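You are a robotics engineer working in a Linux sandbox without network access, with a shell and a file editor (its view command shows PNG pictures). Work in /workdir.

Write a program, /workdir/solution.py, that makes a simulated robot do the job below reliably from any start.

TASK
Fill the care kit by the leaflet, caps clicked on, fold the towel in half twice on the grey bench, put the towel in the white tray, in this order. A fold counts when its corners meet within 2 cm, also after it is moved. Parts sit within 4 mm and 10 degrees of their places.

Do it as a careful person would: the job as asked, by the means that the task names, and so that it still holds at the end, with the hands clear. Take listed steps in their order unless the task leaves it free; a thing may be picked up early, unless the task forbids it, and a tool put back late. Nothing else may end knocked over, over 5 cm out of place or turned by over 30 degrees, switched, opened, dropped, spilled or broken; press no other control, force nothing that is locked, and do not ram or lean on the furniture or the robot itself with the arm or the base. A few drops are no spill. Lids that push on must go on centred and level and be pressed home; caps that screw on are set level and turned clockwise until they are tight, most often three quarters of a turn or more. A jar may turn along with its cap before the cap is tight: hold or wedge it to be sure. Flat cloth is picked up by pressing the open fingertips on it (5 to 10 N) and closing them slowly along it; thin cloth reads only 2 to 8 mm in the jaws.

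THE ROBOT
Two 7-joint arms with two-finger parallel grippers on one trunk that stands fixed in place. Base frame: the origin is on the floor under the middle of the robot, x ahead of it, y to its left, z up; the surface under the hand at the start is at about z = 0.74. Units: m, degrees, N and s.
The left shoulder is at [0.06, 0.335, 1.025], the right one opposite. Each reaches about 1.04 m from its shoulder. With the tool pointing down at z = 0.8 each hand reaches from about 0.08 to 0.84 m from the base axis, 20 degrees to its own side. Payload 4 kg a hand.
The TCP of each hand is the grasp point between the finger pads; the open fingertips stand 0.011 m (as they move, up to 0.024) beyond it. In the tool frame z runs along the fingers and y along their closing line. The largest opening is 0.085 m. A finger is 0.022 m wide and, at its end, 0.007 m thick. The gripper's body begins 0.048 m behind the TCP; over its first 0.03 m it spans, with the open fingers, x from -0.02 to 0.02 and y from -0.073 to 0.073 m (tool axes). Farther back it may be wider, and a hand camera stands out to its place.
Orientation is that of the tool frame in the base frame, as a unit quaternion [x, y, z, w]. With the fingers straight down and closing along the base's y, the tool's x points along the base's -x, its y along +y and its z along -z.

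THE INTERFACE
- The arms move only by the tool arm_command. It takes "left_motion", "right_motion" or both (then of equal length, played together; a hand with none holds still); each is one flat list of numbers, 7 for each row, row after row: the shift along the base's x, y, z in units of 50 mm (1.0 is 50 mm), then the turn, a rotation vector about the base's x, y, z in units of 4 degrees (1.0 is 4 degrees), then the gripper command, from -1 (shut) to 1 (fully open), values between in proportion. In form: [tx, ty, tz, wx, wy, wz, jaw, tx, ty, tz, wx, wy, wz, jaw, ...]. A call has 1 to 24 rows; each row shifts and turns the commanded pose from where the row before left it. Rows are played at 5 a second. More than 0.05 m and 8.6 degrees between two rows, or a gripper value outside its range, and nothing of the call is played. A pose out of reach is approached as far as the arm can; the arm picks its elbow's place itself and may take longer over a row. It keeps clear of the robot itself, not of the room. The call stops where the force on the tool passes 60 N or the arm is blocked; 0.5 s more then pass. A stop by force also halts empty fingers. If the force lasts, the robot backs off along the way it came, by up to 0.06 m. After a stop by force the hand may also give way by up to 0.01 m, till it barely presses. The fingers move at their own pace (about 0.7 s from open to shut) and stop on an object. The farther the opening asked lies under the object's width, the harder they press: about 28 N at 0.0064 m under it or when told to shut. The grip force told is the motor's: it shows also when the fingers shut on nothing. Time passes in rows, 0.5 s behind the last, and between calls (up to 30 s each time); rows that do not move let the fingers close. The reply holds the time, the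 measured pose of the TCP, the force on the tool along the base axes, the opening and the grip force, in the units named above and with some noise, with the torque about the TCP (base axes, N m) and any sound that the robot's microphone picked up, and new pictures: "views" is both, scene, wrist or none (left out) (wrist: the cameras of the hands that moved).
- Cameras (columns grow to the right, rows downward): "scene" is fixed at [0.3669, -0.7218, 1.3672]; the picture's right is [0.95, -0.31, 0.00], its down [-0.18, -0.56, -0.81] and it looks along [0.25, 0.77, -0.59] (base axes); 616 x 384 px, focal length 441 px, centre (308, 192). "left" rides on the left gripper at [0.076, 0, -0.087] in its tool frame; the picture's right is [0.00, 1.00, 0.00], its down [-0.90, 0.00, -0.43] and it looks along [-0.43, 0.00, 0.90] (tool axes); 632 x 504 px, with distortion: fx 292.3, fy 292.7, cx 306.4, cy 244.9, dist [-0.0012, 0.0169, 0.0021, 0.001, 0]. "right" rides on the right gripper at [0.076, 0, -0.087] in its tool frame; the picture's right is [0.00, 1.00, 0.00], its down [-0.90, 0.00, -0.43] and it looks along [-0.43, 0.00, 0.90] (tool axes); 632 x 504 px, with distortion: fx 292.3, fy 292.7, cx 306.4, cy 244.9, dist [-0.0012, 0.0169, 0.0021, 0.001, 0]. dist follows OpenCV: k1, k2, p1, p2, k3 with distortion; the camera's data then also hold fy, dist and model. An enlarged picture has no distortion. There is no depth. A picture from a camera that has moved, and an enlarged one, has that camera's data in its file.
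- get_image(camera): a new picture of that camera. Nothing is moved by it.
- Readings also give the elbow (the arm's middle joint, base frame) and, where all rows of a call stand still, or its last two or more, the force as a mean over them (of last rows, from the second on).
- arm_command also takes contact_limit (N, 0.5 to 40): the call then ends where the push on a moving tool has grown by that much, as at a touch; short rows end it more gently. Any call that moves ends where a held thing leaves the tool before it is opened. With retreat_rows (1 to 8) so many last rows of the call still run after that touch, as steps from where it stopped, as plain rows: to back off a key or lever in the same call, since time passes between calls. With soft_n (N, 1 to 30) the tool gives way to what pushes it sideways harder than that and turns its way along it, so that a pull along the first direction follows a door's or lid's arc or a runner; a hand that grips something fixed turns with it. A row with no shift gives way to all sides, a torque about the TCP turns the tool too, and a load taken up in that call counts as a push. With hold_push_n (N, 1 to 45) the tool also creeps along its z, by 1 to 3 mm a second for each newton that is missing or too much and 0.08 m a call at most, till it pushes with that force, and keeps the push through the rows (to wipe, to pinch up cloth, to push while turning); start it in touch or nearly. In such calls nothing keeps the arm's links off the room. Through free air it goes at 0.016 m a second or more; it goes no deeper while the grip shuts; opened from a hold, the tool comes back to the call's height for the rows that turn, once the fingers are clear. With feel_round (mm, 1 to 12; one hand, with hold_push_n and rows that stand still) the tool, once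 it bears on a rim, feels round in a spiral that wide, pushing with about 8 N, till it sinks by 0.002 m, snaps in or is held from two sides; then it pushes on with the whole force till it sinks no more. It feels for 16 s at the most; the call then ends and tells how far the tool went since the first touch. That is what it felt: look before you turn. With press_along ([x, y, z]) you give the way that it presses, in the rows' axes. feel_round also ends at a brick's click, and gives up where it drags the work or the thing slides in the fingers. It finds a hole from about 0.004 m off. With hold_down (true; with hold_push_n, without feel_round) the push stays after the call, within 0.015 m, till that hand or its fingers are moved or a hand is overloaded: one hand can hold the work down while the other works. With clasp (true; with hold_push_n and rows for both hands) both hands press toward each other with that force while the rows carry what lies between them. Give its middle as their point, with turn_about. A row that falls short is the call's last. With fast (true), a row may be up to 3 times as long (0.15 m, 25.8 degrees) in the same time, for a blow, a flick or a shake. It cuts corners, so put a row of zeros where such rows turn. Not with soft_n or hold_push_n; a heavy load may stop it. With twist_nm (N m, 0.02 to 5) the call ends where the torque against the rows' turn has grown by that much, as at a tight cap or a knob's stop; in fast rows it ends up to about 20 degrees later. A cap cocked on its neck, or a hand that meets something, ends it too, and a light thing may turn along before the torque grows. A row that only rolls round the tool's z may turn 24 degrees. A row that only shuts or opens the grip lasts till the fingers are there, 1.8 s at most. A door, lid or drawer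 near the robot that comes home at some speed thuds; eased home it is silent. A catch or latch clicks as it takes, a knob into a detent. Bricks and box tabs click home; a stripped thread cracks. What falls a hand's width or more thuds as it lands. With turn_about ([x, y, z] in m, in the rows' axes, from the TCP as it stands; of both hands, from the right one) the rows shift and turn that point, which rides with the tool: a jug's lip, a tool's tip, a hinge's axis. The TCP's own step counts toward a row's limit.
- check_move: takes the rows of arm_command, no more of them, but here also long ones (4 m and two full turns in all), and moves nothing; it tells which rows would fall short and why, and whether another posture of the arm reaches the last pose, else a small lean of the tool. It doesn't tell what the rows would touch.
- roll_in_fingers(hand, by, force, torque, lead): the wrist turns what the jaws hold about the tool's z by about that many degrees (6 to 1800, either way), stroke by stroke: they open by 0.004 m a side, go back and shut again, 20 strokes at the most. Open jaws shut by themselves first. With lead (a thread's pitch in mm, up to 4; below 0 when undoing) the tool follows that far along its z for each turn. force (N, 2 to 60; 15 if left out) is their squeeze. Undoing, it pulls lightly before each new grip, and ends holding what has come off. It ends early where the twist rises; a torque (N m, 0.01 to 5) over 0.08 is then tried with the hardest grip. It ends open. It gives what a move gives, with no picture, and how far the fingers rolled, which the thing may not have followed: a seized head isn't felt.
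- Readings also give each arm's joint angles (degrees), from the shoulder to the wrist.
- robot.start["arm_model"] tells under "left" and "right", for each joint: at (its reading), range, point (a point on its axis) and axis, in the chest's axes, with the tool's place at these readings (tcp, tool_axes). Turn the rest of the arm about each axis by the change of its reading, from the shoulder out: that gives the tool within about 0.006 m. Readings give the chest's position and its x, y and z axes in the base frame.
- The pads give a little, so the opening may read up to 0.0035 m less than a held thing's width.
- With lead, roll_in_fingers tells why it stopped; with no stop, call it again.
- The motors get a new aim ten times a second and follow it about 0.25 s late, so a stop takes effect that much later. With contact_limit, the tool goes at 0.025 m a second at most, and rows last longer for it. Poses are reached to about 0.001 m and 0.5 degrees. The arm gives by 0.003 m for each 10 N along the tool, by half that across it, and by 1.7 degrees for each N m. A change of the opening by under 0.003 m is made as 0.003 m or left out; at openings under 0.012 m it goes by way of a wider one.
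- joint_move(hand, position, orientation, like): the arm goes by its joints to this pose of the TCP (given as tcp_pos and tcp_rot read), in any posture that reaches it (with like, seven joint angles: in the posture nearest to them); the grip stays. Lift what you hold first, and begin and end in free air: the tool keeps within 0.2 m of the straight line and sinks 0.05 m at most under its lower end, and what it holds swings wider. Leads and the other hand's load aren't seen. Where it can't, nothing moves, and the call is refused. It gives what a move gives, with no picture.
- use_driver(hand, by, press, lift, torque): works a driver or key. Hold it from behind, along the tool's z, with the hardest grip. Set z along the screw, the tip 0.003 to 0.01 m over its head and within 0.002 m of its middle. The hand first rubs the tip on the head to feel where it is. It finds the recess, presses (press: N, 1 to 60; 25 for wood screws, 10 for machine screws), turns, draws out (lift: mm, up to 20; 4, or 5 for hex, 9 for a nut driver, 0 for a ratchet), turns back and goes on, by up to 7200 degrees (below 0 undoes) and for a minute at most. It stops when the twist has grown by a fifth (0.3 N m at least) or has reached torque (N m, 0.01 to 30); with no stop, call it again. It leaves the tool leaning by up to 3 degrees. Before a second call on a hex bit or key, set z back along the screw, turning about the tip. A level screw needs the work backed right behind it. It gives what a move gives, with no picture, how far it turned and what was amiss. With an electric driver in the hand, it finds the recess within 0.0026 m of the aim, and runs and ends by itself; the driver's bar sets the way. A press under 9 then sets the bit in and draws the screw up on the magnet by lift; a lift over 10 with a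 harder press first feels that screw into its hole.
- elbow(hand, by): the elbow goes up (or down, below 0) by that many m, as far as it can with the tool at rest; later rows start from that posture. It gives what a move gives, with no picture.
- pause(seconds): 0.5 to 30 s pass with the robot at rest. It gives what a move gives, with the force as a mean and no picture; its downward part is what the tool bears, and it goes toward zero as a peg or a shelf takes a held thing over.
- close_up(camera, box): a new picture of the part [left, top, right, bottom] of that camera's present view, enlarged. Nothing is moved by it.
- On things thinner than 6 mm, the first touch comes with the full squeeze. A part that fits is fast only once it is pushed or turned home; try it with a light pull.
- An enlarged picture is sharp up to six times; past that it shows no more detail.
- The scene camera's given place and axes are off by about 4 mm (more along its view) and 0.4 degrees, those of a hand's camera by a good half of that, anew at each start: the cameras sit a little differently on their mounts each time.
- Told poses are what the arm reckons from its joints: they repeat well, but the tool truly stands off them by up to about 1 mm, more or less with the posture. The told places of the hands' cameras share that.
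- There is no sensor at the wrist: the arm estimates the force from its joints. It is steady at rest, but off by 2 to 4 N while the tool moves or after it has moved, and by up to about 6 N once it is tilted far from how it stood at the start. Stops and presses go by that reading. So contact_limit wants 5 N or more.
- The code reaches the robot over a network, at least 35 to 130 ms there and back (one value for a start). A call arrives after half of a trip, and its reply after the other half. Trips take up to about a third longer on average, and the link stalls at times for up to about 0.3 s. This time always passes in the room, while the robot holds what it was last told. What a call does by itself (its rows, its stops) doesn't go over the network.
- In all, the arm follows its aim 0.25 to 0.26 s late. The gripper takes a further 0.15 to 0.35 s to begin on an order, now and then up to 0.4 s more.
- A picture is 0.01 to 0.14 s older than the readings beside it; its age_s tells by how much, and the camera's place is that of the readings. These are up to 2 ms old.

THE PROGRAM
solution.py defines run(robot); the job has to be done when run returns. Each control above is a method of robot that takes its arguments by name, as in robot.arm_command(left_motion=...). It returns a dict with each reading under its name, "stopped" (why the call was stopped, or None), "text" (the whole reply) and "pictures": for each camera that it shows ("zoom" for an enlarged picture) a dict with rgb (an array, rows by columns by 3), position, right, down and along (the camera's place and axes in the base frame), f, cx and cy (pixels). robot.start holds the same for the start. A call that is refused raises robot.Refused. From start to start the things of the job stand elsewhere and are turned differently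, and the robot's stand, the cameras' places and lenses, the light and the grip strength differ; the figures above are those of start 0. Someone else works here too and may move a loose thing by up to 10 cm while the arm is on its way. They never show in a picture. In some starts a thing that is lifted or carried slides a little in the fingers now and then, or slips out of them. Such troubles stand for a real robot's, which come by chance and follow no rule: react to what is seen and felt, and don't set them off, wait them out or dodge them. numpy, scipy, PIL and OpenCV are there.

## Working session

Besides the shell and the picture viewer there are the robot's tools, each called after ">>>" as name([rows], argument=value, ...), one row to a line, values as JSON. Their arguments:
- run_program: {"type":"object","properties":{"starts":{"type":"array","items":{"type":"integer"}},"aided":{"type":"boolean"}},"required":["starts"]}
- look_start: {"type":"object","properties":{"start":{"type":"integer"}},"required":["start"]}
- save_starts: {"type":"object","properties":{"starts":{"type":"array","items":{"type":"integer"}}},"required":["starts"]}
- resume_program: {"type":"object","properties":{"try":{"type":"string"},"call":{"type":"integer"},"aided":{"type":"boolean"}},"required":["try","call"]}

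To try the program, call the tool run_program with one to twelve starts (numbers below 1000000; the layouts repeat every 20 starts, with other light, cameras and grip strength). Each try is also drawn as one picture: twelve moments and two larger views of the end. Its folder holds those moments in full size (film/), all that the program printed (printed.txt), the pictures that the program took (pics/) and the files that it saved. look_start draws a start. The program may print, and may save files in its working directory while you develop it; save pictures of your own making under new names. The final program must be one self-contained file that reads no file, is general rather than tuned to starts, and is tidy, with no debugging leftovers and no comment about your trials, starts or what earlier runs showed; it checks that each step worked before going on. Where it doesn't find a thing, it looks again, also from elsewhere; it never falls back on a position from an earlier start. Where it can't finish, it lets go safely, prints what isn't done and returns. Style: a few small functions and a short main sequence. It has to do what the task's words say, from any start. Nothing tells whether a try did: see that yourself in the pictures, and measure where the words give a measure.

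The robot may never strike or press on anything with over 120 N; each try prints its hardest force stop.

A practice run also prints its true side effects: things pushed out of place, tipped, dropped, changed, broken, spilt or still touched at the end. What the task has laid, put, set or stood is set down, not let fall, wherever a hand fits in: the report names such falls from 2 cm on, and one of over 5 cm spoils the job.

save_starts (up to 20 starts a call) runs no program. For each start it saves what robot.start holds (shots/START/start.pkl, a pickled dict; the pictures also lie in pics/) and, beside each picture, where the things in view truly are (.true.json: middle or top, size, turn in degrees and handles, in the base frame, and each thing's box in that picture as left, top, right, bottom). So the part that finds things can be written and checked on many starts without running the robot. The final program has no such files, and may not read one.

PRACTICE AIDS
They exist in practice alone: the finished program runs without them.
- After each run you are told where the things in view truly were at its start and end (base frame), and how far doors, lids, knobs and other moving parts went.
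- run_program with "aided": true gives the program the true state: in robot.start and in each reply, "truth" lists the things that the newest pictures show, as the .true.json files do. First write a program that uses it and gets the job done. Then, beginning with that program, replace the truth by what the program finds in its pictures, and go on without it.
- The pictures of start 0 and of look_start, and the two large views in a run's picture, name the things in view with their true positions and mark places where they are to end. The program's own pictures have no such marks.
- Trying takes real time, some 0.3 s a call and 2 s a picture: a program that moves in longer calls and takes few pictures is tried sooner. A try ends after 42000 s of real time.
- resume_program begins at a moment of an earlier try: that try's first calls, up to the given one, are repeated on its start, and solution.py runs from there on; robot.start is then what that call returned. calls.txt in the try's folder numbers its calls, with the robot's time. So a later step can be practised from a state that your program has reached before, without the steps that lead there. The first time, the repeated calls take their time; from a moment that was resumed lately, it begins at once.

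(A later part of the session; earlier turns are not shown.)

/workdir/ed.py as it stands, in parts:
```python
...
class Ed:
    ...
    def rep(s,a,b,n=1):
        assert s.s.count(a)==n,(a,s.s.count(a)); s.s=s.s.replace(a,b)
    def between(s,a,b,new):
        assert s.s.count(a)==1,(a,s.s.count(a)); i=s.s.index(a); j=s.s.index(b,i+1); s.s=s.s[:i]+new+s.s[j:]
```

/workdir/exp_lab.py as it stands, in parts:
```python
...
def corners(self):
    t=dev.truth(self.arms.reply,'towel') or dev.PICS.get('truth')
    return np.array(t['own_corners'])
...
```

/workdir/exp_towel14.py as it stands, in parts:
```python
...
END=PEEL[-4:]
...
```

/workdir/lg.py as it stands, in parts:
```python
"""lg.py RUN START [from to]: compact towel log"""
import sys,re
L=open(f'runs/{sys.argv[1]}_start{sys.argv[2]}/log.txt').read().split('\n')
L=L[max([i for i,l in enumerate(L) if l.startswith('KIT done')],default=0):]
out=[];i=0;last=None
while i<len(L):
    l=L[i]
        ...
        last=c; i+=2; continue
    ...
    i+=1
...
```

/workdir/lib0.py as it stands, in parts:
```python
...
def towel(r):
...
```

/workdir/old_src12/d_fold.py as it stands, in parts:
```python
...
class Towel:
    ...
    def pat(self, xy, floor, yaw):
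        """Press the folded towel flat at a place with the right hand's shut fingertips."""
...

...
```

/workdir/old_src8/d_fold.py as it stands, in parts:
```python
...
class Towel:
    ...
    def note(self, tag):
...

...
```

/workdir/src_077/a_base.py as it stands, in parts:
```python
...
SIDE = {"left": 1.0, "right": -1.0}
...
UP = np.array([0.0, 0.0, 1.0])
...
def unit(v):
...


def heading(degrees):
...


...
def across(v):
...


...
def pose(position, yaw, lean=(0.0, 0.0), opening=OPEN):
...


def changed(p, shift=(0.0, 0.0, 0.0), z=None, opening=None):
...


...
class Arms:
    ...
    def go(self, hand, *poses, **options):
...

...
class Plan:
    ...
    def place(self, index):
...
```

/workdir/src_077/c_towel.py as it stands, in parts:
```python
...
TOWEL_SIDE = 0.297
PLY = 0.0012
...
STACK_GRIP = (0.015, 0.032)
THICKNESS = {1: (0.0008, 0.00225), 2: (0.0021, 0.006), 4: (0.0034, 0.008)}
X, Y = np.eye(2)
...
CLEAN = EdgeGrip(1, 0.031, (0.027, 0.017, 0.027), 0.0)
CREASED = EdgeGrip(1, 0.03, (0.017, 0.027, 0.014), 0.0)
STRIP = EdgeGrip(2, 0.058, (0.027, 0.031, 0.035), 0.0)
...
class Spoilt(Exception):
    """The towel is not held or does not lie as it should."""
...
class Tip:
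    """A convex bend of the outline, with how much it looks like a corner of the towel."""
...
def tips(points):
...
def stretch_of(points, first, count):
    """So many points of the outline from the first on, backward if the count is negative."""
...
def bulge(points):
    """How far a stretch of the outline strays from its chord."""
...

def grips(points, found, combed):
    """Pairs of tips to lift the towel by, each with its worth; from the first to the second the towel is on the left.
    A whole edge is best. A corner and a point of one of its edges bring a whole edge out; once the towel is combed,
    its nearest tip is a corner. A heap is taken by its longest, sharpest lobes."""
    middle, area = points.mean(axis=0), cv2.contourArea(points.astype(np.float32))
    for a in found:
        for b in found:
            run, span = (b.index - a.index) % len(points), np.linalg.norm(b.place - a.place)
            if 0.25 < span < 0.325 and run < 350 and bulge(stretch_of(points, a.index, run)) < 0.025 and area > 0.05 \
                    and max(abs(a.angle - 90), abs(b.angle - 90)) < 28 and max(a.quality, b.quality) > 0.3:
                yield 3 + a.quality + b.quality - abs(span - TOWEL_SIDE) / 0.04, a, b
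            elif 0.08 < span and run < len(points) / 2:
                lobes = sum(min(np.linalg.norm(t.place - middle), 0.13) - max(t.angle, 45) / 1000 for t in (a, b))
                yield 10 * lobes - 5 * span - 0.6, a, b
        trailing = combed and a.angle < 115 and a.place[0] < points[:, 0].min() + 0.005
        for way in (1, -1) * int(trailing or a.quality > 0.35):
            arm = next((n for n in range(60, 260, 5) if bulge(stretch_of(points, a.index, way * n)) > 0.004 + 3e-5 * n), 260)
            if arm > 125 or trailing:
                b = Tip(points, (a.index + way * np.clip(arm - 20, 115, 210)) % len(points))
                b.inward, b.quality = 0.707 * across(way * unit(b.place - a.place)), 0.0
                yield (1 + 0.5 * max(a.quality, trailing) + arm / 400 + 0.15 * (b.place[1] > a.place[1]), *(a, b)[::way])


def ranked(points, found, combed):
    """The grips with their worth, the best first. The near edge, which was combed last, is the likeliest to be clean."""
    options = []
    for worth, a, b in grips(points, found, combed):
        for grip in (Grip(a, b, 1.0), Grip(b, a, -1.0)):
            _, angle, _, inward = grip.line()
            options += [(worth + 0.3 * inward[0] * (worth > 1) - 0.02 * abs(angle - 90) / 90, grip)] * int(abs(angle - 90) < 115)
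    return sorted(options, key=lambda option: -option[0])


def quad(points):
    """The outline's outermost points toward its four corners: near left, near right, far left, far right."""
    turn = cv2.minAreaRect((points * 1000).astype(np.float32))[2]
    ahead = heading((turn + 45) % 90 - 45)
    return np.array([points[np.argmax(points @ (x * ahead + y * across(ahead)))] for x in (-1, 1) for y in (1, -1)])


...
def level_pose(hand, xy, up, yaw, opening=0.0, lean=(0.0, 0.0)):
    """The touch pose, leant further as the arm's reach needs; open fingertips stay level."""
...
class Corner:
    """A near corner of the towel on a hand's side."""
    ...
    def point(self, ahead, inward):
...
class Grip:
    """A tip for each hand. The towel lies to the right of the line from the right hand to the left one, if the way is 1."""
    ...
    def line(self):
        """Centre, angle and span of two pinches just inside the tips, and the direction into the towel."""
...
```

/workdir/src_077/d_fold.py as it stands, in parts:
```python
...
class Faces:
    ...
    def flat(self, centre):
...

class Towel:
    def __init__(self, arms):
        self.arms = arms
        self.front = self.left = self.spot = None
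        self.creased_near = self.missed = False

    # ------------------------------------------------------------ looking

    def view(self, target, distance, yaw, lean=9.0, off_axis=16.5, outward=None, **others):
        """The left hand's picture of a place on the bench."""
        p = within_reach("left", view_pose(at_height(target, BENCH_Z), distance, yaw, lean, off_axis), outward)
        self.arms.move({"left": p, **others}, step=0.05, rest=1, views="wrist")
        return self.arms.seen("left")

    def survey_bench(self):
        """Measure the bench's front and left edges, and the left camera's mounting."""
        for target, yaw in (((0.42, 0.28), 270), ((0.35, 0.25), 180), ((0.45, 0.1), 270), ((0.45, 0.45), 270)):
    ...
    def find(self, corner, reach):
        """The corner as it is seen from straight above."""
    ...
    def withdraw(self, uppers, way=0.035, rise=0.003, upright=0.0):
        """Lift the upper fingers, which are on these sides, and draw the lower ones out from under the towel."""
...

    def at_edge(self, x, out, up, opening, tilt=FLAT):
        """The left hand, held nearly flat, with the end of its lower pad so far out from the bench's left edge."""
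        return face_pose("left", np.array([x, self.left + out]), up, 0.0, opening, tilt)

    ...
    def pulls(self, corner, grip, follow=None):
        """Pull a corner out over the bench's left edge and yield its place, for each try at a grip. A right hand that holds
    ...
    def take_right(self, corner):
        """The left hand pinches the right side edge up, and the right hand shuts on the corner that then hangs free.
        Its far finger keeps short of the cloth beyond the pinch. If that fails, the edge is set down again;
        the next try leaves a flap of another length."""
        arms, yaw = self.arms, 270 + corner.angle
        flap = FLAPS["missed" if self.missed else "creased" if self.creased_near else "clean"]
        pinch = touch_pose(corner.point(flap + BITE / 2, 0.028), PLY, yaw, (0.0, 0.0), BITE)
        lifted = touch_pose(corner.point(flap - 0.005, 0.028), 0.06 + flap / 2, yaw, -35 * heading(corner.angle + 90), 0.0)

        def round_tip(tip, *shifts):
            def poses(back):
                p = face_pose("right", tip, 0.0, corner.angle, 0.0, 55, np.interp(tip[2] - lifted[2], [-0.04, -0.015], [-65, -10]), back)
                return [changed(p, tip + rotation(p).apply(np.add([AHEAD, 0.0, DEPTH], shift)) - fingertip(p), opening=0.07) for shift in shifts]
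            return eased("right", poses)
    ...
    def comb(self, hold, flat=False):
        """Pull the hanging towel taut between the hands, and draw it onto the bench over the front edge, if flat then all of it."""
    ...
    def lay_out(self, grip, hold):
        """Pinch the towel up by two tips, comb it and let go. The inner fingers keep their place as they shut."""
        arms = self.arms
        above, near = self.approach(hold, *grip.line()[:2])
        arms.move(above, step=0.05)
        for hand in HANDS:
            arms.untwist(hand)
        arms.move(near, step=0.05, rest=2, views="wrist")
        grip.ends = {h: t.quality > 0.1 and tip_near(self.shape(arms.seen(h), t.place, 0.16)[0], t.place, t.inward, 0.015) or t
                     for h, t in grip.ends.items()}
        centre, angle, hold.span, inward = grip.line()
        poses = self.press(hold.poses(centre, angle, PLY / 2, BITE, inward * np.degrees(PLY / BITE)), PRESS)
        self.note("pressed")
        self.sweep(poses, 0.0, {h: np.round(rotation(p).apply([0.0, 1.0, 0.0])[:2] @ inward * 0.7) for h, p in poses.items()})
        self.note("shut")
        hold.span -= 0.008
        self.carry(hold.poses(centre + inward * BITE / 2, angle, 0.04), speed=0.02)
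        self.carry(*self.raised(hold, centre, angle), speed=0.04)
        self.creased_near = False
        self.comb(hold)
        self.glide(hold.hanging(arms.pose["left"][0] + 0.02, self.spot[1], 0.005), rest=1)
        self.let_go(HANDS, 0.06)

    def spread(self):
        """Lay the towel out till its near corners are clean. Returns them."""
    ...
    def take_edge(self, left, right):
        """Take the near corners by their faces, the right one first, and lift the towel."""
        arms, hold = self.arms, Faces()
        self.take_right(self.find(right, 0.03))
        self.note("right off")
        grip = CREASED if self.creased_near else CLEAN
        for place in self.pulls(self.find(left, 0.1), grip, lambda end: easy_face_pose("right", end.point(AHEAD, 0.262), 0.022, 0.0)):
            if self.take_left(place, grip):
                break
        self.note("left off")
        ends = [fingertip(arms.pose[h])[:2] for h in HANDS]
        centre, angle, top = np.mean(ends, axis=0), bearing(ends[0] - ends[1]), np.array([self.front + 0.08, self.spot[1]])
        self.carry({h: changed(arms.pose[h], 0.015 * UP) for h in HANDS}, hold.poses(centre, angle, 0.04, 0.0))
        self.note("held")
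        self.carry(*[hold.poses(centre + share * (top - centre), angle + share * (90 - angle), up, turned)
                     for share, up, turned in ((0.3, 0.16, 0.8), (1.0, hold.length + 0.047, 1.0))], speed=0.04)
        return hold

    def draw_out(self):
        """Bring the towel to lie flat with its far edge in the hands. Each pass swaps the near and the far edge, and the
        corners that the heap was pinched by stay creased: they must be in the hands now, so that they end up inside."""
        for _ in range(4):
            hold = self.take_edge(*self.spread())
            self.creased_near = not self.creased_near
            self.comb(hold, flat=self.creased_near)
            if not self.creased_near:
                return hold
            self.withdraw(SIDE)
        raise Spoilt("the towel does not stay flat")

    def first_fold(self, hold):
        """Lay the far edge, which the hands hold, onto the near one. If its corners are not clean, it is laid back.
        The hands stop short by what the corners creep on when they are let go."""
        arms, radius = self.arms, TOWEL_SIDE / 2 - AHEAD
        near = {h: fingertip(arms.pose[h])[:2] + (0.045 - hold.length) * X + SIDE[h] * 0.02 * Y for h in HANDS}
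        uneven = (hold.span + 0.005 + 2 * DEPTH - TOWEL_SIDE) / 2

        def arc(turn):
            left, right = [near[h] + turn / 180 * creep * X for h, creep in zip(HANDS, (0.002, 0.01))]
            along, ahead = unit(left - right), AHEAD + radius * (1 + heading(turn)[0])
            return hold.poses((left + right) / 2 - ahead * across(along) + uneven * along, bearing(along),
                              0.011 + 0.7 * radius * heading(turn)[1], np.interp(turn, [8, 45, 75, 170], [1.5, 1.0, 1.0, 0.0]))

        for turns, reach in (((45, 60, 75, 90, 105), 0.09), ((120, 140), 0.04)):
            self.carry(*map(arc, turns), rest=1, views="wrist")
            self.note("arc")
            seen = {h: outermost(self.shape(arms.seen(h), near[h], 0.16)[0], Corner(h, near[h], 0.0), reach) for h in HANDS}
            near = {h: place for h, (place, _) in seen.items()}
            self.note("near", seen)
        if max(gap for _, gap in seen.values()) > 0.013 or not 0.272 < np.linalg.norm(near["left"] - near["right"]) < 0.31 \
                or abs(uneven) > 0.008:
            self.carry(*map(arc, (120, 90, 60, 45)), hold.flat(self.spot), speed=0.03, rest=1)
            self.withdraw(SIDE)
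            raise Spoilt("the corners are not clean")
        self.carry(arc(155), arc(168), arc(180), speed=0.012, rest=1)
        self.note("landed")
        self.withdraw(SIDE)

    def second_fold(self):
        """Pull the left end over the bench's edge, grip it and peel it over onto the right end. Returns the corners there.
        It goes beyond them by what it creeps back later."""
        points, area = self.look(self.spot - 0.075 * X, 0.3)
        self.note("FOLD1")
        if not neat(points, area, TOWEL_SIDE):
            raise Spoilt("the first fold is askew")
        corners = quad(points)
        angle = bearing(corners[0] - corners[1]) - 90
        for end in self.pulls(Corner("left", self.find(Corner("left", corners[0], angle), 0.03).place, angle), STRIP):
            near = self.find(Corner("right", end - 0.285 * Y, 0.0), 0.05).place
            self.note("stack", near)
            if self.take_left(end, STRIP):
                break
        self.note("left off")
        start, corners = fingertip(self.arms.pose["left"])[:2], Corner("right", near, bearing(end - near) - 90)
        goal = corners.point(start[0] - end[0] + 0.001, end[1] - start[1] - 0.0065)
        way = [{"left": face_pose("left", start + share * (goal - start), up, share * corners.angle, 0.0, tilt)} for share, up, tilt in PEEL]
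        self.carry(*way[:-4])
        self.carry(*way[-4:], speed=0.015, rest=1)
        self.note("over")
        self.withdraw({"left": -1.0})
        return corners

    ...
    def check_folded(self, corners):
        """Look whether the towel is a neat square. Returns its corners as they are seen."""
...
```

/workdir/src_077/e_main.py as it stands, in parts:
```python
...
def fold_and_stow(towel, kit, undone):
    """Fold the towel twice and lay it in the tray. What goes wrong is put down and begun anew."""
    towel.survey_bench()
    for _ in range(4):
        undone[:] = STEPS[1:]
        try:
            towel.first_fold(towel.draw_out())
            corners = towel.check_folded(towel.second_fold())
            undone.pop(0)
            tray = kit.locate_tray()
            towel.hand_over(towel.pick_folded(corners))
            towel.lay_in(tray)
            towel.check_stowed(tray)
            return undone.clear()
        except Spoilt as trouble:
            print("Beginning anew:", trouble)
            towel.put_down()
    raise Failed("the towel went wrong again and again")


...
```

```bash
cd /workdir; python3 lg.py 070 326 0 40; python3 lg.py 061 263 18 48;  grep -H "anew\|Not done" runs/063_*/printed.txt
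```

```text
KIT done 238.7
look area 0.0224 t258 [[609,171,4],[582,270,1],[433,236,2],[469,169,1]] w85.3,85.3
[([422,145],93,0.84),([603,146],122,0.06),([638,179],81,0.72),([587,309],57,0.01),([464,292],99,0.2),([394,218],105,0.48)]
pressed t266 [[629,181,1],[584,270,1],[433,236,2],[469,169,1]] w44.7,44.5
shut t270 [[595,175,1],[566,264,1],[433,236,2],[469,168,1]] w4.0,4.0
lifted t275 [[425,174,298],[448,264,297],[438,325,49],[457,122,102]] w4.0,4.0
span 0.173
drawn t287 [[618,167,53],[631,324,36],[381,383,2],[431,101,1]] w4.0,4.0
look area 0.0702 t295 [[651,144,4],[633,319,1],[380,386,2],[433,102,1]] w85.3,85.3
[([435,102],81,0.48),([670,151],110,0.22),([379,386],91,0.99)]
flank t310 [[619,58,1],[610,263,1],[372,341,1],[483,85,56]] w2.5,70.5
   flank [14,8,-25] 0.6
   tip err [-8,8,-13]
rightgrip t319 [[610,58,1],[610,263,1],[372,341,1],[481,84,56]] w2.5,2.0
    right off [[-19,9,-39]] w 1.5
find t328 [[624,60,1],[610,263,1],[373,346,2],[428,95,43]] w85.3,1.5
slid t336 [[613,172,1],[599,362,1],[454,469,1],[403,191,43]] w85.3,2.0
find t337 [[619,169,1],[598,361,1],[451,466,1],[402,191,43]] w85.3,1.5
   edge 0.0 overhang 0.015 0.015
gripped t350 [[619,169,1],[598,361,1],[451,466,1],[402,191,43]] w0.0,1.5
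slid t365 [[626,164,1],[600,358,1],[449,459,1],[402,181,43]] w84.5,1.5
   edge 0.0 overhang 0.007 0.007
gripped t379 [[626,164,1],[600,358,1],[449,459,1],[402,181,43]] w0.0,1.5
slid t394 [[632,191,1],[577,385,1],[449,468,0],[402,191,43]] w84.5,1.5
   edge 0.0 overhang 0.013 0.013
under t404 [[632,191,1],[577,385,1],[448,468,1],[402,191,43]] w77.2,1.5
gripped t409 [[632,191,1],[577,385,1],[447,468,-1],[402,191,43]] w0.0,1.5
Beginning anew: the left hand did not get the towel's edge
look area 0.0563 t420 [[632,191,1],[577,385,1],[447,468,0],[403,182,1]] w84.0,85.3
[([406,181],82,0.11),([630,190],70,0.25)]
pressed t429 [[634,191,1],[577,385,1],[447,468,0],[402,182,1]] w44.5,44.0
shut t432 [[634,229,4],[578,382,1],[447,467,1],[401,221,10]] w2.7,2.5
lifted t438 [[429,366,308],[442,368,56],[426,149,48],[427,145,309]] w2.7,2.0
span 0.248
drawn t451 [[621,430,60],[377,401,10],[390,113,2],[619,137,63]] w2.7,2.0
look area 0.0839 t459 [[664,429,1],[382,403,10],[394,113,2],[665,141,3]] w85.3,82.8
[([393,113],90,0.99),([673,134],78,0.64),([659,427],66,0.05),([385,412],95,0.17)]
flank t475 [[652,369,1],[370,357,10],[437,86,57],[583,82,1]] w2.0,70.0
   flank [18,-11,-11] 0.0
   tip err [1,1,0]
under t439 [[603,-2,2],[631,242,1],[399,332,6],[399,56,33]] w79.2,1.6
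gripped t444 [[603,-2,2],[631,242,1],[401,331,7],[399,56,33]] w1.6,1.6
    left off [[-33,0,-20]] w 1.6
held t446 [[603,-1,2],[630,246,1],[401,329,56],[398,56,51]] w1.6,1.6
lifted t450 [[448,-10,69],[433,260,80],[427,258,356],[423,14,346]] w1.6,1.6
span 0.249
drawn t461 [[417,-17,1],[409,264,2],[668,256,50],[663,19,45]] w2.0,1.6
off t469 [[417,-20,1],[412,261,3],[645,275,18],[665,-7,22]] w17.5,17.5
look area 0.0745 t483 [[417,-20,1],[412,261,3],[645,275,18],[665,-7,22]] w85.2,85.2
[([413,-21],79,0.51),([680,-10],83,0.73),([670,278],90,0.96),([419,270],99,0.07),([404,252],98,0.1)]
flank t498 [[448,-60,62],[402,207,2],[630,230,15],[554,-46,23]] w2.3,71.2
   flank [-5,-21,-6] 0.1
   tip err [-2,-1,0]
rightgrip t505 [[448,-61,62],[402,207,2],[630,230,15],[554,-46,23]] w2.3,1.6
    right off [[-25,3,-21]] w 1.6
find t513 [[407,-7,34],[401,208,3],[629,230,13],[551,-44,21]] w84.8,1.6
slid t521 [[407,45,33],[405,319,-9],[635,303,16],[566,28,21]] w84.8,1.6
   edge -0.009 overhang 0.019 0.019
under t531 [[407,46,33],[419,303,29],[634,304,16],[566,28,21]] w78.8,1.6
gripped t536 [[407,46,33],[437,288,25],[634,304,15],[566,28,21]] w0.0,1.6
slid t550 [[406,56,34],[449,296,17],[642,304,17],[565,32,21]] w84.8,1.6
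   edge 0.0 overhang 0.017 0.017
gripped t565 [[406,56,34],[450,294,17],[642,304,17],[565,32,21]] w0.0,1.6
slid t579 [[406,43,34],[446,281,16],[642,304,17],[565,32,21]] w84.0,1.6
   edge 0.0 overhang 0.014 0.014
gripped t594 [[406,43,34],[446,280,16],[642,305,16],[565,32,21]] w0.0,1.6
Beginning anew: the left hand did not get the towel's edge
look area 0.0604 t605 [[404,35,1],[446,280,16],[642,305,17],[565,32,21]] w85.2,85.2
[([399,34],78,0.44),([580,23],86,0.83),([666,302],88,0.97),([405,280],124,0.05)]
pressed t612 [[404,35,1],[446,280,16],[642,305,16],[560,36,6]] w43.9,44.5
runs/063_start310/printed.txt:Beginning anew: the left hand did not get the towel's edge
runs/063_start317/printed.txt:Beginning anew: the corners are not clean
```

```bash
cd /workdir; grep -A12 "^find       t328" runs/070_start326/log.txt | cut -c1-200; grep "^bench" runs/070_start326/log.txt;  python3 z2.py 4 480 '070_326:02_look|05_find|06_find|07_gripped:left:w' '061_263:1[0-5]_(look|find|gripped):left:w'; ls runs/061_start263/snap* | xargs -n1 basename | tr '\n' ' '
```

```text
find       t328.0 real753 stop=None |l [0.402, 0.318, 0.893] F[-0.3, -2.3, 2.0] w85.3 |r [0.442, 0.115, 0.779] F[-1.7, 2.0, 1.6] w1.5
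      [[624, 60, 1], [610, 263, 1], [373, 346, 2], [428, 95, 43]] 0.75 0.794
   corner [([372.0, 346.0], 92, 0.98)]
slid       t336.1 real796 stop=None |l [0.457, 0.44, 0.833] F[0.2, -2.4, 0.8] w85.3 |r [0.421, 0.208, 0.78] F[-0.6, 1.9, 1.7] w2.0
      [[613, 172, 1], [599, 362, 1], [454, 469, 1], [403, 191, 43]] 0.63 0.825
find       t337.3 real802 stop=None |l [0.416, 0.398, 0.892] F[1.0, 0.0, 2.2] w85.3 |r [0.421, 0.207, 0.78] F[-0.9, 0.3, 1.9] w1.5
      [[619, 169, 1], [598, 361, 1], [451, 466, 1], [402, 191, 43]] 0.65 0.794
   edge 0.0 overhang 0.015 0.015
under      t346.0 real842 stop=None |l [0.428, 0.463, 0.784] F[0.1, 0.0, -1.0] w79.3 |r [0.421, 0.207, 0.78] F[-1.0, 2.0, 1.4] w1.5
      [[619, 169, 1], [598, 361, 1], [451, 466, 1], [402, 191, 43]] 0.65 0.794
gripped    t350.8 real865 stop=None |l [0.429, 0.485, 0.75] F[-0.7, -0.4, 0.1] w0.0 |r [0.421, 0.207, 0.78] F[-0.9, 2.0, 1.4] w1.5
      [[619, 169, 1], [598, 361, 1], [451, 466, 1], [402, 191, 43]] 0.65 0.794
slid       t365.6 real932 stop=None |l [0.457, 0.429, 0.834] F[0.9, 0.4, 0.2] w84.5 |r [0.421, 0.198, 0.779] F[-1.0, 2.6, 1.3] w1.5
bench [0.3469, 0.4597, -0.0279] [ 0.3  1.9 -1.4 -4.5 -2.4 -1.4] 0.96
12
snap_00_look.pkl snap_01_lifted.pkl snap_02_look.pkl snap_03_find.pkl snap_04_rightgrip.pkl snap_05_find.pkl snap_06_find.pkl snap_07_gripped.pkl snap_08_lifted.pkl snap_09_off.pkl snap_10_look.pkl snap_11_find.pkl snap_12_rightgrip.pkl snap_13_find.pkl snap_14_find.pkl snap_15_gripped.pkl snap_16_find.pkl snap_17_gripped.pkl snap_18_find.pkl snap_19_gripped.pkl snap_20_look.pkl snap_21_lifted.pkl snap_22_look.pkl snap_23_find.pkl snap_24_rightgrip.pkl snap_25_find.pkl snap_26_find.pkl snap_27_gripped.pkl snap_28_lifted.pkl snap_29_off.pkl snap_30_look.pkl snap_31_find.pkl snap_32_rightgrip.pkl snap_33_rightgrip.pkl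 snap_34_find.pkl snap_35_find.pkl snap_36_gripped.pkl snap_37_lifted.pkl snap_38_arc.pkl snap_39_arc.pkl snap_40_off.pkl snap_41_FOLD1.pkl snap_42_find.pkl snap_43_find.pkl snap_44_find.pkl snap_45_gripped.pkl snap_46_over.pkl snap_47_off.pkl snap_48_find.pkl snap_49_FOLD2.pkl snap_50_find.pkl snap_51_gripped.pkl snap_52_offered.pkl snap_53_combed.pkl snap_54_passed.pkl snap_55_laid.pkl snap_56_off.pkl snap_57_END.pkl 
```

View /workdir/viz/a.png

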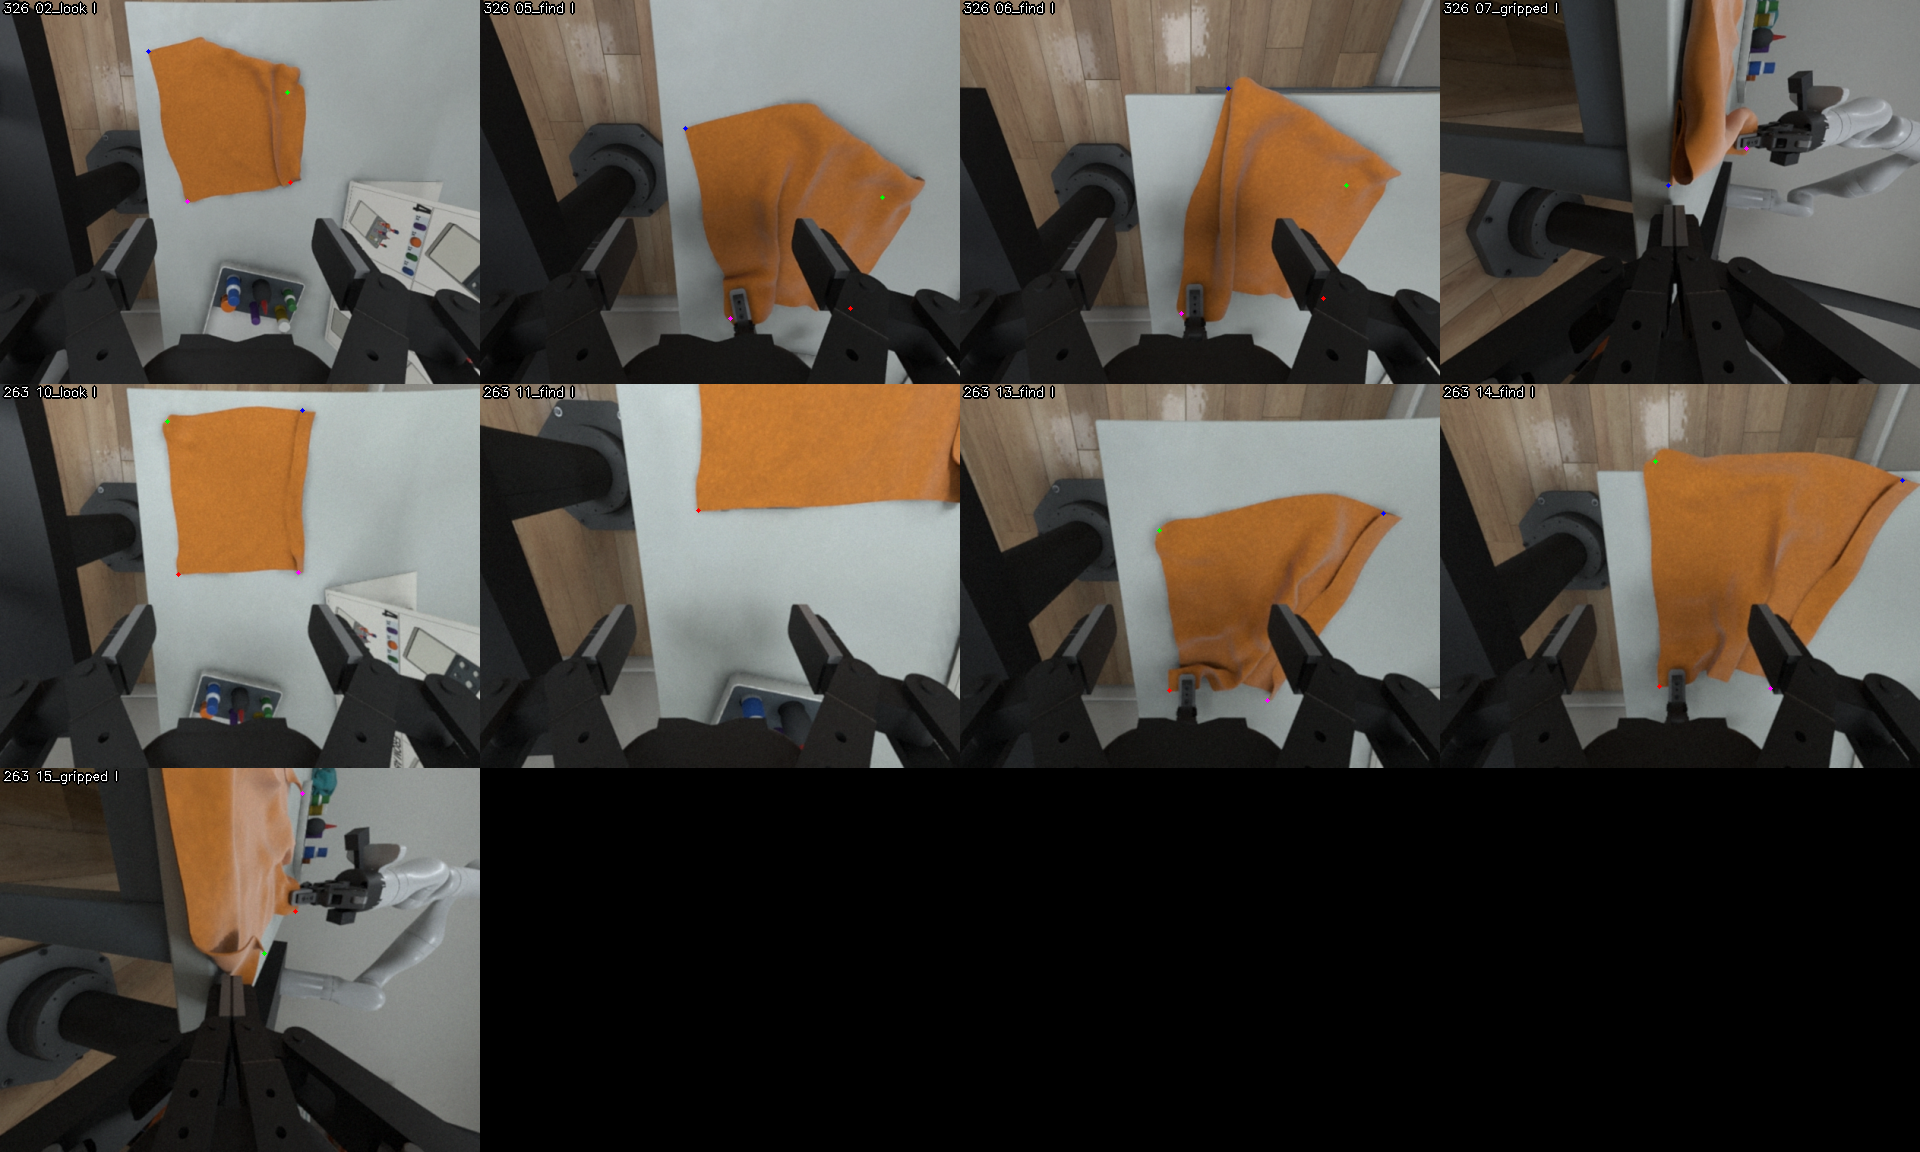

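```bash
cd /workdir; cat > t53.py <<'E'
"""far corners' z before the folding pass, their droop in fold 2, and the result"""
import sys,glob,re,numpy as np,itertools
for r in sys.argv[1:]:
  for d in sorted(glob.glob(f'runs/{r}_start*')):
    L=open(d+'/log.txt').read().split('\n')
    C=lambda i:np.array(eval(L[i+1].strip().split(']]')[0]+']]'))
    land=[i for i,l in enumerate(L) if l.startswith('landed')]; f2=[i for i,l in enumerate(L) if l.startswith('FOLD2')]
    if not land or not f2: continue
    k=land[0]; lk=max(i for i in range(k) if L[i].startswith('look')); c=C(lk)
    fl,fr,nl,nr=np.argmax(c[:,0]+c[:,1]),np.argmax(c[:,0]-c[:,1]),np.argmax(c[:,1]-c[:,0]),np.argmin(c[:,0]+c[:,1])
    left=round(eval(re.findall(r'^bench (\[.*?\])','\n'.join(L),re.M)[-1])[1]*1000)
    s=next(i for i in range(k,len(L)) if L[i].startswith('slid')); e=C(f2[0]); en=[i for i,l in enumerate(L) if l.startswith('END')]
    f=lambda e:str([(e[j]-e[fr]).tolist() for j in(nr,nl,fl)]).replace(', ',',')
    print(d[5:8],d[-3:],'FL',fl,'z',c[fl,2],'FR z',c[fr,2],'droop',(C(s)[fl]-[0,left,0])[1:].tolist(),'F2',f(e),'END z',(C(en[0])[[fr,nr,nl,fl],2]).tolist() if en else '')
E
python3 t53.py 061 070 077 | cut -c1-200
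```

```text
061 260 FL 2 z 1 FR z 2 droop [16, -7] F2 [[-6,2,3],[-3,-4,7],[-4,4,6]] END z [5, 9, 14, 11]
061 261 FL 2 z 19 FR z 22 droop [20, -15] F2 [[-1,-1,4],[7,14,9],[-3,2,14]] END z [5, 9, 13, 16]
061 263 FL 1 z 10 FR z 1 droop [12, -23] F2 [[17,0,1],[-1,-6,1],[2,1,12]] END z [5, 7, 6, 17]
061 266 FL 2 z 10 FR z 8 droop [25, -9] F2 [[0,7,3],[4,-2,8],[-3,-1,9]] END z [5, 7, 13, 13]
061 270 FL 2 z 1 FR z 3 droop [22, -11] F2 [[-1,1,6],[-3,0,8],[-4,0,10]] END z [5, 10, 11, 12]
061 271 FL 2 z 24 FR z 1 droop [22, -12] F2 [[-1,5,2],[1,-2,5],[-4,0,4]] END z [5, 8, 10, 10]
061 275 FL 2 z 4 FR z 10 droop [23, -11] F2 [[-3,3,4],[16,0,9],[-2,-8,6]] END z [5, 15, 14, 21]
061 277 FL 2 z 12 FR z 14 droop [21, -11] F2 [[-7,6,2],[-1,-7,7],[-5,-5,8]] END z [5, 9, 13, 14]
061 278 FL 2 z 1 FR z 5 droop [20, -7] F2 [[-14,7,3],[-11,9,8],[-13,12,8]] END z [5, 7, 14, 12]
061 279 FL 2 z 15 FR z 15 droop [21, -12] F2 [[-4,2,3],[0,-2,6],[-2,0,8]] END z [5, 7, 9, 11]
070 320 FL 2 z 1 FR z 3 droop [24, -10] F2 [[-2,-3,5],[2,-5,6],[8,-5,8]] END z [5, 12, 13, 13]
070 321 FL 2 z 1 FR z 6 droop [23, -10] F2 [[4,-5,6],[7,-7,7],[7,-13,10]] END z [7, 30, 30, 33]
070 322 FL 2 z 1 FR z 4 droop [22, -14] F2 [[-3,0,3],[2,-9,6],[7,-5,8]] END z [5, 10, 11, 12]
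070 323 FL 2 z 1 FR z 14 droop [22, -11] F2 [[-1,-1,2],[11,9,3],[6,-2,5]] END z [5, 7, 21, 26]
070 324 FL 2 z 1 FR z 3 droop [24, -9] F2 [[-1,0,3],[5,-6,3],[5,-3,5]] END z [5, 27, 27, 30]
070 325 FL 2 z 1 FR z 1 droop [23, -11] F2 [[1,0,10],[1,-3,13],[7,-4,15]] END z [5, 14, 13, 15]
070 326 FL 1 z 1 FR z 6 droop [20, -14] F2 [[8,3,7],[-5,-6,0],[11,3,10]] END z [6, 9, 5, 12]
070 327 FL 2 z 1 FR z 3 droop [23, -13] F2 [[-5,-1,2],[2,-6,6],[9,-4,9]] END z [5, 8, 12, 12]
070 328 FL 2 z 1 FR z 4 droop [24, -11] F2 [[-5,3,2],[4,-7,1],[5,-5,3]] END z [5, 6, 7, 9]
070 330 FL 2 z 1 FR z 2 droop [20, -13] F2 [[-9,4,3],[-5,-7,6],[-7,-4,6]] END z [5, 9, 12, 12]
070 331 FL 2 z 1 FR z 3 droop [24, -7] F2 [[2,-2,9],[-1,0,10],[6,-8,11]] END z [5, 10, 6, 10]
077 332 FL 2 z 1 FR z 3 droop [24, -9] F2 [[-8,-1,6],[1,-8,7],[1,-3,8]] END z [5, 9, 12, 12]
077 333 FL 2 z 1 FR z 4 droop [22, -21] F2 [[0,-4,6],[6,-10,11],[9,-11,10]] END z [5, 10, 13, 15]
077 334 FL 2 z 1 FR z 9 droop [23, -18] F2 [[-2,-2,4],[-5,-3,8],[5,-8,8]] END z [5, 10, 11, 12]
077 335 FL 2 z 1 FR z 9 droop [24, -8] F2 [[-3,-3,4],[8,5,13],[3,-6,17]] END z [5, 11, 12, 14]
077 336 FL 1 z 13 FR z 1 droop [9, -26] F2 [[14,-6,-1],[6,-6,7],[24,0,18]] END z [6, 7, 13, 23]
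077 337 FL 2 z 1 FR z 5 droop [22, -13] F2 [[2,-3,3],[9,-2,15],[8,-2,17]] END z [5, 7, 16, 14]
077 338 FL 2 z 1 FR z 5 droop [19, -17] F2 [[-9,-3,2],[4,-9,11],[6,-11,12]] END z [5, 8, 13, 13]
077 339 FL 2 z 1 FR z 6 droop [18, -17] F2 [[-6,1,6],[4,-3,12],[-3,-1,11]] END z [5, 10, 15, 13]
077 340 FL 2 z 1 FR z 3 droop [21, -15] F2 [[-2,1,2],[5,-4,7],[8,-4,8]] END z [5, 8, 10, 12]
077 341 FL 1 z 16 FR z 1 droop [2, -24] F2 [[-8,-2,-2],[-2,-9,10],[27,16,20]] END z [5, 9, 22, 25]
077 342 FL 2 z 1 FR z 4 droop [21, -14] F2 [[4,-5,6],[8,-6,13],[11,-6,14]] END z [5, 9, 14, 14]
077 343 FL 2 z 1 FR z 4 droop [23, -7] F2 [[2,-4,10],[32,12,3],[10,-6,8]] END z [5, 12, 8, 11]
```

```bash
cd /workdir
python3 - <<'E'
from ed import Ed
with Ed('src/c_towel.py') as e:
    e.rep("THICKNESS = {1: (0.0008, 0.00225)","THICKNESS = {1: (0.0008, 0.0025)")
    e.between('def grips(points, found, combed):','def quad(points):','''def edge_points(points, first, last):
    """Two points of an edge that runs from one index of the outline to a later one, as tips."""
    ends = [Tip(points, index % len(points)) for index in (first, last)]
    inward = 0.707 * across(unit(points[ends[1].index] - points[ends[0].index]))
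    for end in ends:
        end.place, end.inward, end.quality = points[end.index], inward, 0.0
    return ends


def grips(points, found, combed):
    """Pairs of tips to lift the towel by, each with its worth; from the first to the second the towel is on the left.
    A whole edge is best. A corner's edge brings a whole edge out; once the towel is combed, its nearest tip is a corner.
    Edges are taken well away from their corners, which a pinch would crease. A heap is taken by its longest, sharpest lobes."""
    middle, area = points.mean(axis=0), cv2.contourArea(points.astype(np.float32))
    for a in found:
        for b in found:
            run, span = (b.index - a.index) % len(points), np.linalg.norm(b.place - a.place)
            if 0.25 < span < 0.325 and run < 350 and bulge(stretch_of(points, a.index, run)) < 0.025 and area > 0.05 \\
                    and max(abs(a.angle - 90), abs(b.angle - 90)) < 28 and max(a.quality, b.quality) > 0.3:
                yield (3 + a.quality + b.quality - abs(span - TOWEL_SIDE) / 0.04, *edge_points(points, a.index + 55, b.index - 55))
            elif 0.08 < span and run < len(points) / 2:
                lobes = sum(min(np.linalg.norm(t.place - middle), 0.13) - max(t.angle, 45) / 1000 for t in (a, b))
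                yield 10 * lobes - 5 * span - 0.6, a, b
        trailing = combed and a.angle < 115 and a.place[0] < points[:, 0].min() + 0.005
        for way in (1, -1) * int(trailing or a.quality > 0.35):
            arm = next((n for n in range(60, 260, 5) if bulge(stretch_of(points, a.index, way * n)) > 0.004 + 3e-5 * n), 260)
            if arm > 125 or trailing:
                far = np.clip(arm - 15, 130, 230)
                ends = edge_points(points, *sorted(a.index + way * n for n in (min(far - 95, 55), far)))
                yield (1 + 0.5 * max(a.quality, trailing) + arm / 400 + 0.15 * (ends[way > 0].place[1] > a.place[1]), *ends)


def ranked(points, found, combed, creased):
    """The grips with their worth, the best first. The near edge, which was combed last, is the likeliest to be clean.
    The creased side of the towel should not come to the left hand."""
    options = []
    for worth, a, b in grips(points, found, combed):
        for grip in (Grip(a, b, 1.0), Grip(b, a, -1.0)):
            _, angle, _, inward = grip.line()
            bonus = 0.3 * inward[0] * (worth > 1) - 0.3 * max(creased @ heading(angle), 0.0) - 0.02 * abs(angle - 90) / 90
            options += [(worth + bonus, grip)] * int(abs(angle - 90) < 115)
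    return sorted(options, key=lambda option: -option[0])


''')
with Ed('src/d_fold.py') as e:
    e.rep('''class Towel:
    def __init__(self, arms):
        self.arms = arms
        self.front = self.left = self.spot = None
        self.creased_near = self.missed = False
''','''class Towel:
    """Spreads, folds and stows the towel. The corners that the heap is pinched by stay creased; creased points to their side."""

    def __init__(self, arms):
        self.arms = arms
        self.front = self.left = self.spot = None
        self.creased = np.zeros(2)
        self.flat = self.missed = False
''')
    e.rep('''"creased" if self.creased_near else "clean"]''','''"creased" if self.creased @ (X + Y) < -0.5 else "clean"]''')
    e.rep('''        self.creased_near = False
        self.comb(hold)''','''        self.creased = np.array([-inward, heading(angle)]) @ self.creased if self.creased.any() else X
        self.flat = False
        self.comb(hold)''')
    e.rep("ranked(points, found, combed)","ranked(points, found, combed, self.creased)")
    e.rep("grip = CREASED if self.creased_near else CLEAN","grip = CREASED if self.creased @ (X - Y) < -0.5 else CLEAN")
    e.between('    def draw_out(self):','    def first_fold(','''    def draw_out(self):
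        """Bring the towel to lie flat with its far edge in the hands. Each pass swaps the near and the far edge;
        creased corners must be in the hands in the last one, so that they end up inside."""
        for _ in range(6):
            hold = self.take_edge(*self.spread())
            last = self.flat and self.creased[0] < 0.4
            self.creased, self.flat = self.creased * [-1, 1], True
            self.comb(hold, flat=not last)
            if last:
                return hold
            self.withdraw(SIDE)
        raise Spoilt("the towel does not stay flat")

''')
    e.rep('''    def at_edge(self''','''    def pat(self, corner, layers):
        """Stroke out over a corner with the left hand's shut fingertips, just clear of it, and press it: a dog-ear is laid flat."""
        yaw, thick = self.arms.pose["left"][3], layers * PLY
        start, end = [level_pose("left", corner.point(inside, inside + 0.002), thick + 0.01, yaw) for inside in (0.045, 0.011)]
        self.arms.go("left", changed(start, 0.04 * UP), step=0.04, rest=1)
        self.arms.go("left", start, end, changed(end, -0.0115 * UP), step=0.008, rest=2)
        self.note("pat")
        self.arms.go("left", changed(end, 0.06 * UP), step=0.025)
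        self.note("patted")
        return corner

    def at_edge(self''')
    e.rep('''        for end in self.pulls(Corner("left", self.find(Corner("left", corners[0], angle), 0.03).place, angle), STRIP):''',
'''        left = self.pat(Corner("left", self.find(Corner("left", corners[0], angle), 0.03).place, angle), 2)
        for end in self.pulls(left, STRIP):''')
with Ed('src/e_main.py') as e:
    e.rep("corners = towel.check_folded(towel.second_fold())","corners = towel.pat(towel.check_folded(towel.second_fold()), 4)")
E
grep -n "creased_near" src/*.py exp*.py smoke*.py | head; cat smoke_towel.py | head -60; sed -n '/def go/,/def seen/p' src/a_base.py | head -90
```

```text
import sys; sys.path.insert(0,'/workdir'); import os, importlib, builtins
import numpy as np, fake, sol, dev
os.environ['SMOKE']='1'; ex=importlib.import_module(sys.argv[1])
from sol import *
from truth import things
play=Arms.play; worst=[]
def body(q):
    w=q[6]/2; pts=[]
    for z,x,y in((finger_length(q[6]),0.011,w+0.007),(0.0,0.011,w+0.009),(-0.02,0.014,w+0.02),(-0.035,0.018,w+0.03),(-0.05,0.02,max(w+0.03,0.05)),(-0.075,0.02,0.065),(-0.1,0.038,0.06)):
        pts+=[(a*x,b*y,z) for a in(-1,0,1) for b in(-1,1)]+([(a*x,0,z) for a in(-1,1)] if z<-0.04 else [(a*x,b*w,z) for a in(-1,1) for b in(-1,1)])
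    for z in np.arange(-0.12,-0.36,-0.03): pts+=[(0.046*np.cos(a),0.046*np.sin(a),z) for a in np.arange(0,6.28,0.6)]
    pts+=[(x,y,z) for x in(0.06,0.095) for y in(-0.025,0,0.025) for z in(-0.08,-0.12)]
    return q[:3]+rotation(q).apply(pts)
gaps={}; lows={}
def p(self,paths,**o):
    for k in range(len(next(iter(paths.values())))):
        a,b=[body(paths[h][k] if h in paths else self.pose[h]) for h in HANDS]
        d=np.linalg.norm(a[:,None]-b,axis=-1).min()
        if d<0.04 and not o.get('contact_limit'): gaps[TAG[0]]=min(gaps.get(TAG[0],1),round(float(d),3))
        bx,by=dev.BENCH[dev.start_no()%20]
        for h,c in(('l',a),('r',b)):
            c=c[(c[:,0]>bx-0.396)&(c[:,1]<by+0.6425)]
            if len(c) and c[:,2].min()<0.742: lows[TAG[0]+h]=min(lows.get(TAG[0]+h,1),round(float(c[:,2].min())-0.74,3))
    if o.get('contact_limit')==5: paths={h:v[:1] for h,v in paths.items()}
    for h,v in paths.items():
        for q in v:
            L=stretch(h,q)
            if stretch(h,q,-UPPER_ARM*UP)<0.33 and np.linalg.norm(q[4:6])>40: worst.append((TAG[0]+'^',h,round(float(stretch(h,q,-UPPER_ARM*UP)),3)))
            if L<0.255 or L>0.722: worst.append((TAG[0],h,round(float(L),3)))
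    return play(self,paths,**o)
Arms.play=p; TAG=['']
sol.lowest_point=lambda p,m,place,r:project(p,place)
def rect(lo,hi):
    lo,hi=np.array(lo),np.array(hi); plan=Plan((lo+hi)/2,0.3,0.001,0.74); return outline(plan,((plan.points[...,:2]>lo)&(plan.points[...,:2]<hi)).all(axis=-1).astype(float))
def shape(self,picture,centre,half):
    import inspect
    fn=[f.function for f in inspect.stack()[1:5]]; x=self.spot[0]-0.136; y=self.spot[1]
    if 'locate' in fn:
        self.k=getattr(self,'k',0)+1
        return rect(self.spot-[0.1,0.12],self.spot+[0.1,0.12]) if self.k==1 else rect((x,y-0.148),(x+0.28,y+0.148))
    if 'check_stowed' in fn: return rect(np.array(centre[:2])-0.07,np.array(centre[:2])+0.07)
    if 'pulls' in fn and '<genexpr>' not in fn:
        x0=max(0.31,self.front+0.05,x)
        return rect((x0,self.left-0.27),(x0+0.15,self.left+0.027))
    x=max(0.31,self.front+0.05,x)
    if '<genexpr>' in fn:
        c=np.array([x,self.left+0.037]); plan=Plan(c,0.3,0.001,0.74); q=to_frame(np.r_[c,-98.],plan.points)
        return outline(plan,((q>0)&(q<0.148)).all(axis=-1).astype(float))
    if 'check_folded' in fn: return rect((x,self.left-0.265),(x+0.148,self.left-0.117))
    if 'second_fold' in fn: return rect((x,y-0.148),(x+0.148,y+0.148)) if ('look' in fn or centre[1]>y) else rect((x,self.left-0.265),(x+0.148,self.left+0.027))
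    return rect((x,y-0.148),(x+0.28,y+0.148))
Towel.shape=shape
for k in THICKNESS: THICKNESS[k]=(0,1)
real_note=Towel.note
def nt(self,tag,value=None):
    TAG[0]=tag
    if os.getcwd().endswith('start0'): real_note(self,tag,value)
Towel.note=nt
def bench(self):
    bx,by=dev.BENCH[dev.start_no()%20]; self.front,self.left=bx-0.396,by+0.6425
    def go(self, hand, *poses, **options):
        return self.move(*[{hand: p} for p in poses], **options)

    def reaches(self, *goals):
        """Whether the hands could go straight through the goals, eight at the most."""
        motions = {}
        for hand in goals[0]:
            nodes = [self.pose[hand]] + [goal[hand] for goal in goals]
            motions[hand + "_motion"] = rows(nodes[0], [p for a, b in zip(nodes, nodes[1:]) for p in np.linspace(a, b, 4)[1:]])
        try:
            self.checked = self.robot.check_move(**motions)["text"]
            return "short" not in self.checked
        except self.robot.Refused:
            return False

    def twisted(self, hand):
        """Whether the arm has wound itself round its shoulder or has turned its wrist over."""
        joints, p = self.reply[hand + "_joint angles"], self.pose[hand]
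        toward = -SIDE[hand] * bearing(p[:3] - WRIST_TO_TCP * rotation(p).apply(UP) - SHOULDER[hand])
        return joints[1] < 0 or abs(joints[0] - toward) > 75 or joints[5] < 0

    def untwist(self, hand, p=None):
        """If the arm is twisted, go by its joints to a pose, or to the present one, in the usual posture."""
        if not self.twisted(hand):
            return
        p = self.pose[hand] if p is None else p
        wrist = p[:3] - WRIST_TO_TCP * rotation(p).apply(UP)
        like = [-SIDE[hand] * bearing(wrist - SHOULDER[hand]) - 15, 25, -25, 100, 10, 60, SIDE[hand] * (easy_yaw(hand, wrist) - p[3])]
        print("untwist", hand, self.reply[hand + "_joint angles"])
        try:
            self.reply = self.robot.joint_move(hand=hand, position=p[:3].tolist(), orientation=rotation(p).as_quat().tolist(),
                                               like=[float(np.clip(j, -170, 170)) for j in like])
        except self.robot.Refused as why:
            print("   now refused", why)
            return
        print("   now", self.reply[hand + "_joint angles"], self.reply["t"])
        self.pose[hand] = changed(p, opening=self.pose[hand][6])
        self.sync(hand)

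    def seen(self, hand):
```

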